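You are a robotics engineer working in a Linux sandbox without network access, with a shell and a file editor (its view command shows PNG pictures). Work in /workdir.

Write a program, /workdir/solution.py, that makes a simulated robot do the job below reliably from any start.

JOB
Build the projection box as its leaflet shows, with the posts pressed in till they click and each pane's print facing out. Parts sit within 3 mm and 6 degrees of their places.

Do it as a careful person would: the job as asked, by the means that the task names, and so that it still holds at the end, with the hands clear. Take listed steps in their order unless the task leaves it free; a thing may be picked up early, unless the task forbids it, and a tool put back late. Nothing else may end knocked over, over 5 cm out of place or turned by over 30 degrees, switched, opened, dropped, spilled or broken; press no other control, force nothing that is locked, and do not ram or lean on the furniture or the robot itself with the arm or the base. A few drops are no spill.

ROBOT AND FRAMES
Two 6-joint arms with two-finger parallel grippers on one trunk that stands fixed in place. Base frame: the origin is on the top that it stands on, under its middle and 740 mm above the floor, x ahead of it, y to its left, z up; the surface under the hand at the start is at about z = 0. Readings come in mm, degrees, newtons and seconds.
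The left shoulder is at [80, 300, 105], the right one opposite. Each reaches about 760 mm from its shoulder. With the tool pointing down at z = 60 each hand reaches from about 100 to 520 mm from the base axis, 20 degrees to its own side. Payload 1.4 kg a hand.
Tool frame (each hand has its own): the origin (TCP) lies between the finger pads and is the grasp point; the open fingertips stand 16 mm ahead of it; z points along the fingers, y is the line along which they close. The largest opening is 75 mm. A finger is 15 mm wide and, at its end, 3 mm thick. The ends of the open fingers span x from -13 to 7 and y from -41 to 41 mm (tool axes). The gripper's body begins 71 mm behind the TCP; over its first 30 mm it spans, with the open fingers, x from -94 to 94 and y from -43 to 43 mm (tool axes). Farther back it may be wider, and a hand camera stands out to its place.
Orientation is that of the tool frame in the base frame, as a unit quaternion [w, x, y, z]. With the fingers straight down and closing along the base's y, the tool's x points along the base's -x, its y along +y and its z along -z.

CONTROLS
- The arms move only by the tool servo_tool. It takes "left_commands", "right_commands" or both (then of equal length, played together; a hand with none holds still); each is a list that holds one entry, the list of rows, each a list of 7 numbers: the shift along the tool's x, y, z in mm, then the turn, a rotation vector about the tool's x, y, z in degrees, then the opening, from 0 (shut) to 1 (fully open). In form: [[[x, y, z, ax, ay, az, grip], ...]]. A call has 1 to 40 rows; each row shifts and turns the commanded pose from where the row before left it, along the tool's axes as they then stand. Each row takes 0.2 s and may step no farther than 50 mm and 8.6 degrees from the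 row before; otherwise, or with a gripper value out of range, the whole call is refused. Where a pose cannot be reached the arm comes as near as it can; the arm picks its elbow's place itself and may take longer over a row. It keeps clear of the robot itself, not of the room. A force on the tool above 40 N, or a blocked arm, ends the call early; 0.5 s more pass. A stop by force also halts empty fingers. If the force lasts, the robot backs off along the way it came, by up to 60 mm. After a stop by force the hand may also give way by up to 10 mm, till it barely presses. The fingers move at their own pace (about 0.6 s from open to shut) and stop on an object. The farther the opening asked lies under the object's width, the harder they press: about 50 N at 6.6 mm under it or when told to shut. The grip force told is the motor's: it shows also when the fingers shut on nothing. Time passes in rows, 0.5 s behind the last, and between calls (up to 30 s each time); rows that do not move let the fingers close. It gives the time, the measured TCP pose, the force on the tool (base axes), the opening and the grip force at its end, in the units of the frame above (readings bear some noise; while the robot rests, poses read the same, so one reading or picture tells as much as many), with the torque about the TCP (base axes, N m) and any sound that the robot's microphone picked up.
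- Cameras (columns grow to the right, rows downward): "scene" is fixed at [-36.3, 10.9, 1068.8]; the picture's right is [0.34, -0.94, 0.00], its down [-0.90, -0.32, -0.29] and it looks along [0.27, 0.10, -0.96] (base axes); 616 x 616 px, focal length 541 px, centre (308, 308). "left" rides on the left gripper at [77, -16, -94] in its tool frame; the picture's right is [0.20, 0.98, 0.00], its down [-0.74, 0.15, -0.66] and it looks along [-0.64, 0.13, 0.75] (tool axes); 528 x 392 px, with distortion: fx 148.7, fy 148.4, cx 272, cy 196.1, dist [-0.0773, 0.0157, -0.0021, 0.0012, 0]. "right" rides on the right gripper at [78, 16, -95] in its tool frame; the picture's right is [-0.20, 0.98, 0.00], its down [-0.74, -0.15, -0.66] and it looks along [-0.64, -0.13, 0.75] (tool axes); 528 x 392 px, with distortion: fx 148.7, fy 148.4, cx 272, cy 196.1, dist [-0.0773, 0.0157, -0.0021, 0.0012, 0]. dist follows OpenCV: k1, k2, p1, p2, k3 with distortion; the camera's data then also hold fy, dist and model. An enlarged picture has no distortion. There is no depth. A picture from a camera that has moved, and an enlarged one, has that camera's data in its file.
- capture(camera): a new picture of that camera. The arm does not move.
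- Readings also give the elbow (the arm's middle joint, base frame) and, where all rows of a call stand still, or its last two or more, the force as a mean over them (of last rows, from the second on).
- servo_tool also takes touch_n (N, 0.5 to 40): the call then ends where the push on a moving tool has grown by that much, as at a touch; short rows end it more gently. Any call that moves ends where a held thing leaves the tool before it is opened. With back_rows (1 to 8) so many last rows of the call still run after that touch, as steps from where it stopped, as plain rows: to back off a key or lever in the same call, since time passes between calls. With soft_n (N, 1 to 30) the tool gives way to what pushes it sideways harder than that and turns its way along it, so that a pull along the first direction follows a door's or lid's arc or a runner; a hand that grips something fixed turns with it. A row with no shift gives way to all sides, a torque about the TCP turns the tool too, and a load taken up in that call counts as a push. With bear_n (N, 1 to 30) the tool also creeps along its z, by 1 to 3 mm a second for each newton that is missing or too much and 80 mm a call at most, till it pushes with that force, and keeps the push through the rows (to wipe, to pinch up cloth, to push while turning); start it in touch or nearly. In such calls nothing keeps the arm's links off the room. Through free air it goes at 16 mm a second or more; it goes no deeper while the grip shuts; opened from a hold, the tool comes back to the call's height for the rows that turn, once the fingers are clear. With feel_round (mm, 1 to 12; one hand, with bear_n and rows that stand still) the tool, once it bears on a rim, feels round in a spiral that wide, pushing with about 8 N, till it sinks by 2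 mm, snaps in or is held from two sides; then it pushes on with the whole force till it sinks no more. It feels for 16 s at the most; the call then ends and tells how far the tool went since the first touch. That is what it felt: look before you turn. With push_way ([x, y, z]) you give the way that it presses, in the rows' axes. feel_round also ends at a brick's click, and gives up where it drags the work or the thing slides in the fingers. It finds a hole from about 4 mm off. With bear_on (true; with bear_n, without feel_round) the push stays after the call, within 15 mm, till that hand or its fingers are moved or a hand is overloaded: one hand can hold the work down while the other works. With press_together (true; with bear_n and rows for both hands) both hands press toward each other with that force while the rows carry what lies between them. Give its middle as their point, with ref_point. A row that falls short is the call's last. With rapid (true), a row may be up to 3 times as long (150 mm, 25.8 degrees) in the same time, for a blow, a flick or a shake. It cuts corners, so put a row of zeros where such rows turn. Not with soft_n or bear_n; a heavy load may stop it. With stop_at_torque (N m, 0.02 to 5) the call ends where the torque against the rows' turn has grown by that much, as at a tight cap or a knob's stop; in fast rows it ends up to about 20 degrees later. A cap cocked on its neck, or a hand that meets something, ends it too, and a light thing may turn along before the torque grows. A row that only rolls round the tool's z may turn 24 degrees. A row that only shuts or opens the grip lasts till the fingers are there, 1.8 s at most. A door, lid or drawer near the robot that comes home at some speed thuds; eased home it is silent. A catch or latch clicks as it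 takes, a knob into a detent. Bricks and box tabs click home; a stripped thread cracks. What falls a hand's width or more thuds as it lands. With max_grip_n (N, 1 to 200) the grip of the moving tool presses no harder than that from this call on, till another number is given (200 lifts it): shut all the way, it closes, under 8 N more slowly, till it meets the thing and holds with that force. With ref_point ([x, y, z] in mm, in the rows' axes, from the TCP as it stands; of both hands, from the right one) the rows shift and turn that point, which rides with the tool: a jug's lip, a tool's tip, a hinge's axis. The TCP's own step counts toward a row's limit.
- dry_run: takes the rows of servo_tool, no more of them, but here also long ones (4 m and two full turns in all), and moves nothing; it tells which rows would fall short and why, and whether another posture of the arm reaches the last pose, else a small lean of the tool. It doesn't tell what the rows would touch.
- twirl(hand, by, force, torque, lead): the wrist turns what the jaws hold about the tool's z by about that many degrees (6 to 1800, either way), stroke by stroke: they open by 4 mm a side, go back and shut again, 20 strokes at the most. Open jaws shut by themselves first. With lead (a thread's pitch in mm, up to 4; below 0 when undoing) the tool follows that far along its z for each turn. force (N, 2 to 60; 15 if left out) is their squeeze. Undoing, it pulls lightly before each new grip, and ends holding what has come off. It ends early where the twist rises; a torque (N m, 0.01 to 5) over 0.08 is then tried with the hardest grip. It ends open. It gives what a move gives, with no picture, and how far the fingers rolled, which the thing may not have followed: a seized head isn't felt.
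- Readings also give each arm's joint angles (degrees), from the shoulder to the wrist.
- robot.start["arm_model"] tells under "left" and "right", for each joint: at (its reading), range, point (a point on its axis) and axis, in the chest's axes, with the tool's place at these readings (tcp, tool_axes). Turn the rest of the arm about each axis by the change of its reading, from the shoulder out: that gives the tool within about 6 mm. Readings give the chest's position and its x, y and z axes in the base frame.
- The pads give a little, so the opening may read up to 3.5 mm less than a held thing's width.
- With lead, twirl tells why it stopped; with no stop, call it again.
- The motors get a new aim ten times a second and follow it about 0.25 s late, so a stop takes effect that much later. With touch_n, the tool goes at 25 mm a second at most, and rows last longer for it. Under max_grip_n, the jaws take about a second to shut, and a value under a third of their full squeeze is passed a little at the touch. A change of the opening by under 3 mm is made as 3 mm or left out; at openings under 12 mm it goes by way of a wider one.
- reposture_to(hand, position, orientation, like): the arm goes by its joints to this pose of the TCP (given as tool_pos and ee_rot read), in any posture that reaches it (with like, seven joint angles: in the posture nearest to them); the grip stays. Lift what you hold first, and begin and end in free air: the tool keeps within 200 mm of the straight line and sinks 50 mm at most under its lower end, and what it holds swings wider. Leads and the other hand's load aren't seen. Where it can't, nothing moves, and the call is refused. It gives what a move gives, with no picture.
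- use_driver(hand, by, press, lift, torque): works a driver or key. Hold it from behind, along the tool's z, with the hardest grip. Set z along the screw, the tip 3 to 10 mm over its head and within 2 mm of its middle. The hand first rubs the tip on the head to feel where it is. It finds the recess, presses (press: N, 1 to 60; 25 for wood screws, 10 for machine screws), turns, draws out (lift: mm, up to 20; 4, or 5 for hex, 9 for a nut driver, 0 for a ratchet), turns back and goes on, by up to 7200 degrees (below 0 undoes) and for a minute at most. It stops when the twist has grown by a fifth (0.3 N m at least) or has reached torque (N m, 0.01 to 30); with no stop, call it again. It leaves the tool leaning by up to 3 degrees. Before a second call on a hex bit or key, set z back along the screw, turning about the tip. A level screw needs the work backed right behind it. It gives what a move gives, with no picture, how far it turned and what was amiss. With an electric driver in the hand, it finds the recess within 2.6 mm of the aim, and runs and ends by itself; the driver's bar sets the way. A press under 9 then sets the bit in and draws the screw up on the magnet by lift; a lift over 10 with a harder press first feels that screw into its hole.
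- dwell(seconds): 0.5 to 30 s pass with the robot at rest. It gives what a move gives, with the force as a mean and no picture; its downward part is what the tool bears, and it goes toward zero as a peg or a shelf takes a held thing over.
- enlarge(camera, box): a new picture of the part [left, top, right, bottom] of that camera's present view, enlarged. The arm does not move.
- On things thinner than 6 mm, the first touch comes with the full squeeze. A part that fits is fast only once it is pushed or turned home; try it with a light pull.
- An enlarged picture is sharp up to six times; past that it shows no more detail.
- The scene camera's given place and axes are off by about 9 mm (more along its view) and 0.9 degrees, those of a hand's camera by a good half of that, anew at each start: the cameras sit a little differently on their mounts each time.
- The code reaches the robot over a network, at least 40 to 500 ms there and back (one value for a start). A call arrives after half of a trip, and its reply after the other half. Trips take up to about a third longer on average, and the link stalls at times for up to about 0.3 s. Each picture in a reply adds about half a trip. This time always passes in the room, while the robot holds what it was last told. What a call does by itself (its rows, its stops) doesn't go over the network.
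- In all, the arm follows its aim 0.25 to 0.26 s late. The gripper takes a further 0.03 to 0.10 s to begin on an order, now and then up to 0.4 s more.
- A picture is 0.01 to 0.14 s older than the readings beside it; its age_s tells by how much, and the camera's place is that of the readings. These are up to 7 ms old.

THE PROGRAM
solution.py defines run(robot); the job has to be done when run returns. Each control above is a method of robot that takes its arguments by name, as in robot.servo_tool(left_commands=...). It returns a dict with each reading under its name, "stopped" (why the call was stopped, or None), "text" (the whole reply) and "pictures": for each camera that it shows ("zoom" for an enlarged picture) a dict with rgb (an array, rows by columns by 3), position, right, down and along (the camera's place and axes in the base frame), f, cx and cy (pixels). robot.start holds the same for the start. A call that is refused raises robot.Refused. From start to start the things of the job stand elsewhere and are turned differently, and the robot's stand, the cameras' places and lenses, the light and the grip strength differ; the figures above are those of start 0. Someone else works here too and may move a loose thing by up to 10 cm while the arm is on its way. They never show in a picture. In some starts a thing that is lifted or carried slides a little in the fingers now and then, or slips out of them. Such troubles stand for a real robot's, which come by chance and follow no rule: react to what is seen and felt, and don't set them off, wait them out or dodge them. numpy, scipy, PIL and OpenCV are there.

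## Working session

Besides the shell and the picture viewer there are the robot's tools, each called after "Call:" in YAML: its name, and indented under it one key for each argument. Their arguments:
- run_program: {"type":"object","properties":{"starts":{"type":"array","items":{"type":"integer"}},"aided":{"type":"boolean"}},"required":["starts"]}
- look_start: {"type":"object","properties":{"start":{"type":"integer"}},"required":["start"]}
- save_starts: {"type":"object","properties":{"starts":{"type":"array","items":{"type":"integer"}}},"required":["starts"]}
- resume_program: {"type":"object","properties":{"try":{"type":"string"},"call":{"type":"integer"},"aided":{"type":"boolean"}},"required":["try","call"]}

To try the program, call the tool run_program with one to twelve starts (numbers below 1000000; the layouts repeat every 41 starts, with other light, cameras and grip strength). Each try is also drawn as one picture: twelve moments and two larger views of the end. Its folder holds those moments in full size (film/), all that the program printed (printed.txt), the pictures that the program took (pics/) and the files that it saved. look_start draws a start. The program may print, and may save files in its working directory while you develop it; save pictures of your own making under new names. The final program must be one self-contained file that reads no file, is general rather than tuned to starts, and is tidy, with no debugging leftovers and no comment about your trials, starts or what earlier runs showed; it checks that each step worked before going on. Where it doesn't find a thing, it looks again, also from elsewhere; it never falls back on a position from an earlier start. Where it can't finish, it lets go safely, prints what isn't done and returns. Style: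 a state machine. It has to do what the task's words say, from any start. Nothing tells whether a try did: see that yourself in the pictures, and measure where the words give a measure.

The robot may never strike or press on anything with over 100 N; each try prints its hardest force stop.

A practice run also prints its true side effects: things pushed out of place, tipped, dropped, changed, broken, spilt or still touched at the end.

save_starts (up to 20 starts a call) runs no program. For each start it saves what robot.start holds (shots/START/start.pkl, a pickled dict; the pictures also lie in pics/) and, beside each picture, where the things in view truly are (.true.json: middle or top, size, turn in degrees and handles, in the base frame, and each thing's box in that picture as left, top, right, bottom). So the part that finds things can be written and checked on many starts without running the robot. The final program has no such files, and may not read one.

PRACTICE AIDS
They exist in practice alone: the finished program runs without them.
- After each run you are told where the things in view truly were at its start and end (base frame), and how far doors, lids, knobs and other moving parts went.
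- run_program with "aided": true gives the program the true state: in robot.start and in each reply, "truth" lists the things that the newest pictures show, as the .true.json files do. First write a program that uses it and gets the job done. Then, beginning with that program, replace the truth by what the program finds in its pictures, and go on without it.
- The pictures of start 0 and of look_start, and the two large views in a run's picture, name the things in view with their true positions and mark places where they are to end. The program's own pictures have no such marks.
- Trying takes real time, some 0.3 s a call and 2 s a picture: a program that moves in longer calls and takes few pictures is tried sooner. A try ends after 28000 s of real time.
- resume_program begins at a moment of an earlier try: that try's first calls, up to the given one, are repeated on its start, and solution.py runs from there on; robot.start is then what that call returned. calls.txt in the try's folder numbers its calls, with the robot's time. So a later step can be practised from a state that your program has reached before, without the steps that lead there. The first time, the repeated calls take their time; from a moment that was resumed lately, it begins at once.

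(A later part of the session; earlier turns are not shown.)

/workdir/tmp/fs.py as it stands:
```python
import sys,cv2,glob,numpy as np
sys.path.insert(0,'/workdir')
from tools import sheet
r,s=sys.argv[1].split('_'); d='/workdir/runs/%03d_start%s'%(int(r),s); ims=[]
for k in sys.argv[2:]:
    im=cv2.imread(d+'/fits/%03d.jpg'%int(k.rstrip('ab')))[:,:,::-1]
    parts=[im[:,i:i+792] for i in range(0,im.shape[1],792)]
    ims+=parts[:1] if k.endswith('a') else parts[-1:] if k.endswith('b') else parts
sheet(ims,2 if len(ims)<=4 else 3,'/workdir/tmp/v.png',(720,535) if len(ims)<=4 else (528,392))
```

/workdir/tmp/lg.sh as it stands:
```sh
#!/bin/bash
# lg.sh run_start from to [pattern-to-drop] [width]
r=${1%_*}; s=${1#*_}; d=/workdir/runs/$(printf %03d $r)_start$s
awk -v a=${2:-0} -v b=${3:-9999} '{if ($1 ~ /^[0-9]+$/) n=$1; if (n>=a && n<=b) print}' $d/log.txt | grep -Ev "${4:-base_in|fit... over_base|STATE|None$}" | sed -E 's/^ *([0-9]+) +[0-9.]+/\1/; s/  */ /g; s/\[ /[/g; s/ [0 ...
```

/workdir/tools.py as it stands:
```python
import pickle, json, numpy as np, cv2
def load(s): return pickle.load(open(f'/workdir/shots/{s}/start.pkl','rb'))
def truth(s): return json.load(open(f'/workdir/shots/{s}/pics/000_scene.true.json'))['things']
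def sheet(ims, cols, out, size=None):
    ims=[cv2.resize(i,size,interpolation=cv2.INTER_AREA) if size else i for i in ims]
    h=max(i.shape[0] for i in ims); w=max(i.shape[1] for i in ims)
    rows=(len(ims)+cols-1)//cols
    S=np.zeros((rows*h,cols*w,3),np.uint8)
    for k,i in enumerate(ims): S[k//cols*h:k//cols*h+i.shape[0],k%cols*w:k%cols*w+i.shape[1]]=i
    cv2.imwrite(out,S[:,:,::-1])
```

View /workdir/tmp/v.png

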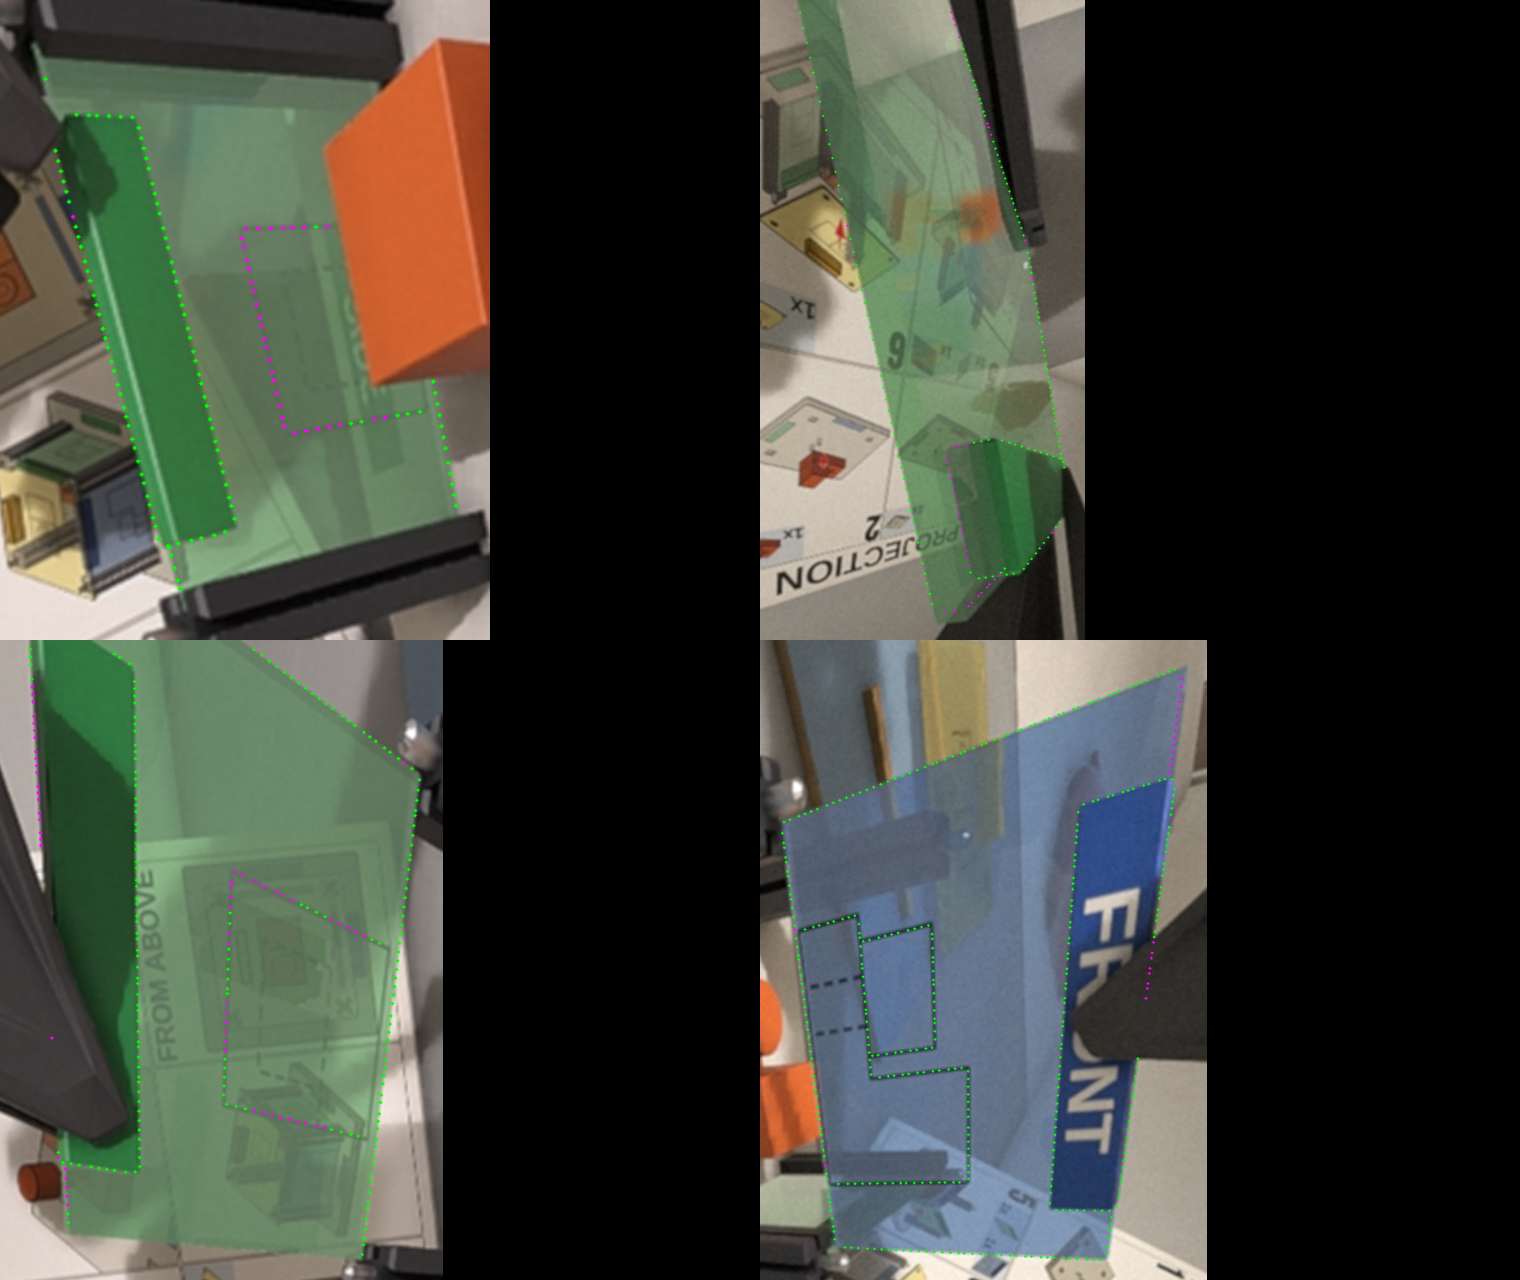

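```bash
cd /workdir && tmp/lg.sh 38_10 440 468 "None$|nudge|landing|STATE|base_in|fit... over_base" 115; echo; tmp/lg.sh 38_3 438 462 "nudge|landing|STATE|base_in|fit... over_base" 115;  python tmp/fs.py 38_3 153 154 155 156
```

```text
442 fit186 in_hand l green pane share 0.62 n 187 moved [1.5 -0.4 3.8 0. -1.3 -0.1] d 69
443 fit187 in_hand l green pane share 0.62 n 182 moved [0.5 0.1 5. 0.3 -1.3 0. ] d 71
446 fit188 sight r green pane share 0.73 n 158 moved [-0.5 -0.9 -0.6 0.7 -0.6 -0.2] d 217
454 fingers right 0.0 6.2 [2. -0. 1.]
455 fingers left 17.0 17.1 [-0. 0. -1.]
457 fit189 in_hand r green pane share 0.85 n 188 moved [0.7 -0.2 -2.1 -0.2 -1.6 0.2] d 154
457 plan green pane ([('r', 12, 50), ('l', 162, 59), ('r', 10, 55)], 6.9)
463 fit190 in_hand r green pane share 0.88 n 194 moved [0.2 -0.2 -0. -0.2 -0.1 0.2] d 154
466 fit191 sight l green pane share 0.84 n 82 moved [-3.7 3.5 -1.8 0.6 2. -1.8] d 215

440 fit179 sight l green pane share 0.73 n 249 moved [22.1 1.7 -34.7 2.3 0.4 -8. ] d 320
442 fit180 spot l green pane share 0.18 n 269 moved [2.2 -3.9 2.2 -2.7 0.6 2.2] d 521
443 fit181 spot l green pane share 0.20 n 265 moved [-9.7 20. 7.3 15.2 -17.3 -2.6] d 380
444 fit182 spot l green pane share 0.17 n 313 moved [3.5 -0.3 2.9 -0.2 -5. -7.7] d 398
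445 fit183 spot l green pane share 0.14 n 288 moved [4.5 1.2 0.9 -1.4 -4.6 -6.3] d 460
445 spot left green pane None
445 plan green pane None
445 plan green pane ([('l', 10, 55), ('r', 135, 150), ('l', 109, 20)], 10.6)
448 fit184 sight l green pane share 0.78 n 127 moved [-2.6 1.4 -0.1 -0.4 0.3 0. ] d 221
458 fingers left 0.0 6.1 [0. -0. 1.]
460 fit185 in_hand l green pane share 0.88 n 177 moved [1.7 -0.2 0.7 -0.4 0.7 -0. ] d 151
460 plan green pane None
460 plan green pane ([('l', 10, 55), ('r', 135, 150), ('l', 109, 20)], 10.6)
```

View /workdir/tmp/v.png

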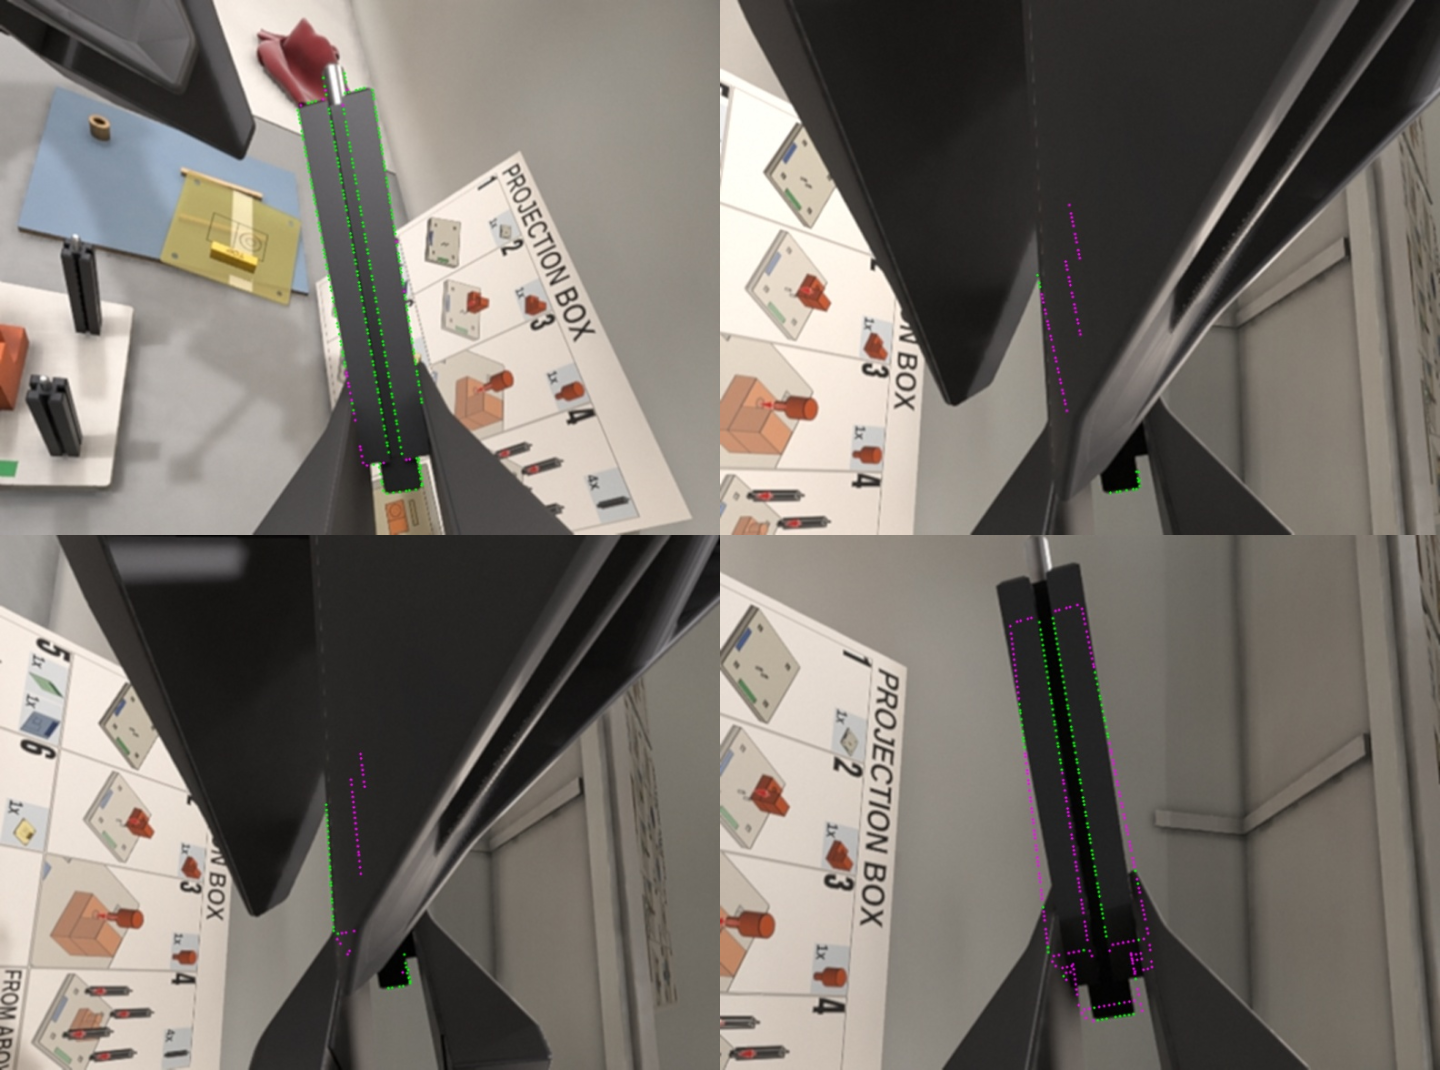

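```bash
cd /workdir && for s in 3 10; do echo == $s; grep -E "sight . (post|green)|in_hand . (post|green)|fingers \w+ 0.0|plan (post|green).*\[" runs/038_start$s/log.txt | sed -E 's/^ *([0-9]+) +[0-9.]+/\1/; s/  */ /g; s/\[ /[/g; s/ [0-9.]+s$//; s/share //; s/moved //' | awk '$1<445' | uniq -f1 | cut -c1-90 | awk '/plan/{p=$0;next}{if(p&&/sight/){print p;p=""} print}' | head -48; done
```

```text
== 3
111 fingers left 0.0 47.3 [-0. -1. 0.]
160 fingers left 0.0 26.4 [-0. 0. 0.]
190 plan post ([('l', 67, 29)], 0.4)
195 fit101 sight l post 0.85 n 301 [-3.4 -5.2 -19.1 -2.5 0.9 -1.4] d 278
197 plan post ([('l', 67, 29)], 0.4)
200 fit104 sight l post 0.89 n 294 [4. 3.8 -3.3 1.5 -2.2 1.3] d 229
210 fingers left 0.0 19.1 [-0. -1. -0.]
212 fit105 in_hand l post 0.83 n 367 [-0.2 2.3 2.6 2.4 0.1 -0.8] d 173
215 fit107 in_hand l post 0.90 n 208 [-0.1 0.4 0.5 -1.2 -0.1 0.3] d 172
236 plan post ([('l', 71, 39)], 0.5)
241 fit116 sight l post 0.79 n 365 [5.1 6.7 -12.3 -5.5 1.8 8.7] d 260
243 plan post ([('l', 78, 59)], 1.5)
246 fit119 sight l post 0.89 n 276 [6.1 -0.9 3.7 0.1 2.1 6.2] d 191
253 fingers left 0.0 21.5 [0. 0. 0.]
255 fit120 in_hand l post 0.86 n 322 [9.2 0.4 7.8 -0.1 1.6 1. ] d 131
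258 fit122 in_hand l post 0.85 n 228 [-0.3 -0.1 -0.1 -0. 0.6 0.3] d 132
283 plan post ([('r', 44, 20)], 1.2)
288 fit131 sight r post 0.91 n 246 [-12.4 26.3 -23.2 8.3 -0.5 -6.7] d 278
290 plan post ([('r', 44, 20)], 1.8)
293 fit134 sight r post 0.94 n 288 [-0.2 -0.1 1.1 -0. -0.2 -0.2] d 252
301 fingers right 0.0 19.4 [1. -0. 1.]
303 fit135 in_hand r post 0.81 n 349 [0. -0.7 -0.2 -0.6 0.1 -0.3] d 190
306 fit137 in_hand r post 0.85 n 243 [0.1 0.2 0.2 0.1 -0. -0.3] d 190
333 plan post ([('r', 44, 20)], 2.2)
338 fit146 sight r post 0.91 n 364 [-2.2 12.5 -20.1 1.3 -1.8 -7.8] d 273
340 plan post ([('l', 75, 50), ('r', 174, 119), ('l', 48, 9)], 6.5)
345 fit149 sight l post 0.95 n 292 [1.2 0.4 -0.2 -1.7 0.2 0.8] d 213
352 fingers left 0.0 19.4 [-0. 1. 0.]
354 fit150 in_hand l post 0.93 n 302 [-1.1 -1.7 0.3 0.3 0.7 0.1] d 156
357 fit151 in_hand l post 0.96 n 303 [0.3 0.5 0.1 3. 0.2 -0.1] d 156
354 plan post ([('l', 75, 50), ('r', 174, 119), ('l', 48, 9)], 6.5)
360 fit152 sight r post 0.90 n 206 [-1.1 -0.6 0.5 -2. 0.2 -0.7] d 170
367 fingers right 0.0 19.1 [0. -1. -0.]
370 fit153 in_hand r post 0.93 n 300 [-0.3 -0.4 0.4 -0. 1. -0. ] d 131
373 fit154 in_hand r post 0.24 n 66 [-2.8 0.5 0.9 -1.1 -2.9 0.1] d 128
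374 fit155 in_hand r post 0.55 n 71 [-39.4 -1.3 12.6 -0.6 33.4 0.4] d 90
378 fit156 in_hand r post 0.38 n 325 [9.3 -1. 2.4 -1.5 -3.6 -0. ] d 99
379 fit157 in_hand r post 0.97 n 277 [40.3 1. 11.5 0.6 -33.5 -0.3] d 132
384 fit158 in_hand r post 0.95 n 307 [0.2 0. 0. 0. -0.2 0.1] d 132
379 plan post ([('r', 174, 119), ('l', 59, 9)], 3.3)
387 fit159 sight l post 0.82 n 238 [2.7 0.3 -0.9 0.7 -1.2 0.1] d 258
391 fingers left 0.0 19.1 [-0. 1. -0.]
394 fit160 in_hand l post 0.85 n 340 [0.3 0.5 1.2 -0.4 -0.1 -0.2] d 195
398 fit162 in_hand l post 0.87 n 221 [-0.2 0.4 0.6 -0.3 0.1 -0. ] d 195
435 plan green pane ([('l', 10, 55), ('r', 135, 150), ('l', 109, 20)], 10.6)
440 fit179 sight l green pane 0.73 n 249 [22.1 1.7 -34.7 2.3 0.4 -8. ] d 320
== 10
120 fingers left 0.0 31.3 [0. -0. 1.]
164 fingers left 0.0 26.7 [-0. 1. 0.]
200 plan post ([('l', 63, 20)], 0.3)
205 fit101 sight l post 0.85 n 370 [1.8 -3.5 17.9 -0.4 -0.4 3.2] d 263
208 plan post ([('l', 63, 20)], 0.3)
211 fit105 sight l post 0.81 n 444 [-1. 2. 2.8 -0.8 -0.1 -3.6] d 238
216 fingers left 0.0 19.2 [1. -0. 2.]
218 fit106 in_hand l post 0.87 n 349 [-0.8 -1. -0.8 0.1 0.5 -0.2] d 178
221 fit108 in_hand l post 0.83 n 218 [0.2 -0. 0.3 -0.2 -0.1 0.2] d 178
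244 plan post ([('l', 66, 29)], 0.4)
249 fit117 sight l post 0.77 n 333 [2.9 -8.1 23.5 0. 2. 7. ] d 258
253 plan post ([('l', 66, 29)], 0.4)
256 fit122 sight l post 0.78 n 269 [-9.3 4.6 -6.5 -0.5 -1.3 -0.4] d 239
263 fingers left 0.0 19.2 [0. -1. 0.]
265 fit123 in_hand l post 0.89 n 344 [1. -0.4 -3.9 -0.1 -0.1 -0.1] d 170
268 fit125 in_hand l post 0.89 n 255 [0.3 0. 0.4 -0.1 0.4 0.1] d 170
293 plan post ([('l', 115, 44)], 3.8)
298 fit134 sight l post 0.89 n 440 [18.8 10. -0.9 1.4 0.6 2.8] d 257
298 plan post ([('l', 115, 44)], 3.8)
301 fit135 sight l post 0.89 n 429 [-0.2 2.8 1.6 1.5 -0.2 0.1] d 195
306 fingers left 0.0 19.5 [1. 1. 0.]
308 fit136 in_hand l post 0.87 n 319 [-0.3 -0.7 0. -3.6 0.6 -0.5] d 133
311 fit138 in_hand l post 0.91 n 178 [0.1 -0.6 -0.1 -1. -0.2 0.1] d 134
334 plan post ([('l', 75, 50), ('r', 174, 119), ('l', 48, 9)], 6.2)
339 fit147 sight l post 0.92 n 451 [15.8 12.8 -0.1 0. 0.3 -2.2] d 254
339 plan post ([('r', 44, 20)], 0.8)
344 fit148 sight r post 0.83 n 390 [-1.6 -1.2 0.6 0. -0.4 -0.1] d 241
348 fingers right 0.0 19.2 [1. 1. 1.]
350 fit149 in_hand r post 0.78 n 367 [-0.8 -0.4 0.6 -0.4 -0.2 -0.5] d 179
353 fit151 in_hand r post 0.88 n 242 [-0.6 0.5 -1.1 0.3 0.2 0.1] d 180
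400 plan green pane ([('r', 49, 39), ('l', 144, 150), ('r', 12, 50)], 7.2)
405 fit176 sight r green pane 0.74 n 247 [-1.3 18.9 26.9 -4. 0.3 -2.6] d 266
410 plan green pane ([('r', 46, 34), ('l', 144, 150), ('r', 12, 50)], 7.6)
413 fit181 sight r green pane 0.91 n 140 [0.1 -1.7 4.9 -1.5 -0.4 -0.2] d 251
419 fingers right 0.0 6.2 [2. -1. -0.]
421 fit182 in_hand r green pane 0.77 n 126 [1.8 1.5 -1.1 0.3 0.3 0.7] d 210
425 fit183 in_hand r green pane 0.67 n 119 [-1. -0.5 -1.2 -0.3 0.3 0.2] d 211
421 plan green pane ([('r', 46, 34), ('l', 144, 150), ('r', 12, 50)], 7.3)
428 fit184 sight l green pane 0.76 n 172 [3.1 1.2 3.3 3.6 -1.4 -1.1] d 122
435 fingers left 0.0 2.2 [1. 0. 0.]
438 fit185 in_hand l green pane 0.70 n 195 [-3.2 -0. -6.4 -1. -0.4 0.6] d 70
442 fit186 in_hand l green pane 0.62 n 187 [1.5 -0.4 3.8 0. -1.3 -0.1] d 69
443 fit187 in_hand l green pane 0.62 n 182 [0.5 0.1 5. 0.3 -1.3 0. ] d 71
```

```bash
cd /workdir && tmp/lg.sh 38_10 249 266 "nudge|STATE" 110;  python tmp/fs.py 38_10 121 122 123 && cp tmp/v.png tmp/v1.png && python tmp/fs.py 38_3 118 119 120 && python -c "
import cv2,numpy as np
a=cv2.imread('tmp/v1.png');b=cv2.imread('tmp/v.png')
f=lambda m:[cv2.resize(x,(528,392),interpolation=cv2.INTER_AREA) for x in (m[:535,:720],m[:535,720:],m[535:,:720])]
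cv2.imwrite('tmp/v.png',np.vstack([np.hstack(f(a)),np.hstack(f(b))]))"
```

```text
249 fit117 sight l post share 0.77 n 333 moved [2.9 -8.1 23.5 0. 2. 7. ] d 258
251 fit118 spot l post share 0.34 n 203 moved [-0.3 2.9 100.2 -177.5 0.1 3. ] d 344
252 fit119 spot l post share 0.29 n 251 moved [-1.4 -5. 92.5 -177.2 -0.3 5.5] d 384
253 fit120 spot l post share 0.77 n 422 moved [-1.9 -4.8 -2.3 -0.2 -2.7 14.6] d 276
253 fit121 spot l post share 0.77 n 429 moved [-0.8 0.2 -0.1 0.1 0.4 0.1] d 277
253 spot left post 0.77 (-6 -5 -2, -7 2)
253 plan post ([('l', 66, 29)], 0.4)
256 fit122 sight l post share 0.78 n 269 moved [-9.3 4.6 -6.5 -0.5 -1.3 -0.4] d 239
263 fingers left 0.0 19.2 [0. -1. 0.]
265 fit123 in_hand l post share 0.89 n 344 moved [1. -0.4 -3.9 -0.1 -0.1 -0.1] d 170
265 plan post ([('l', 66, 29)], 0.4)
```

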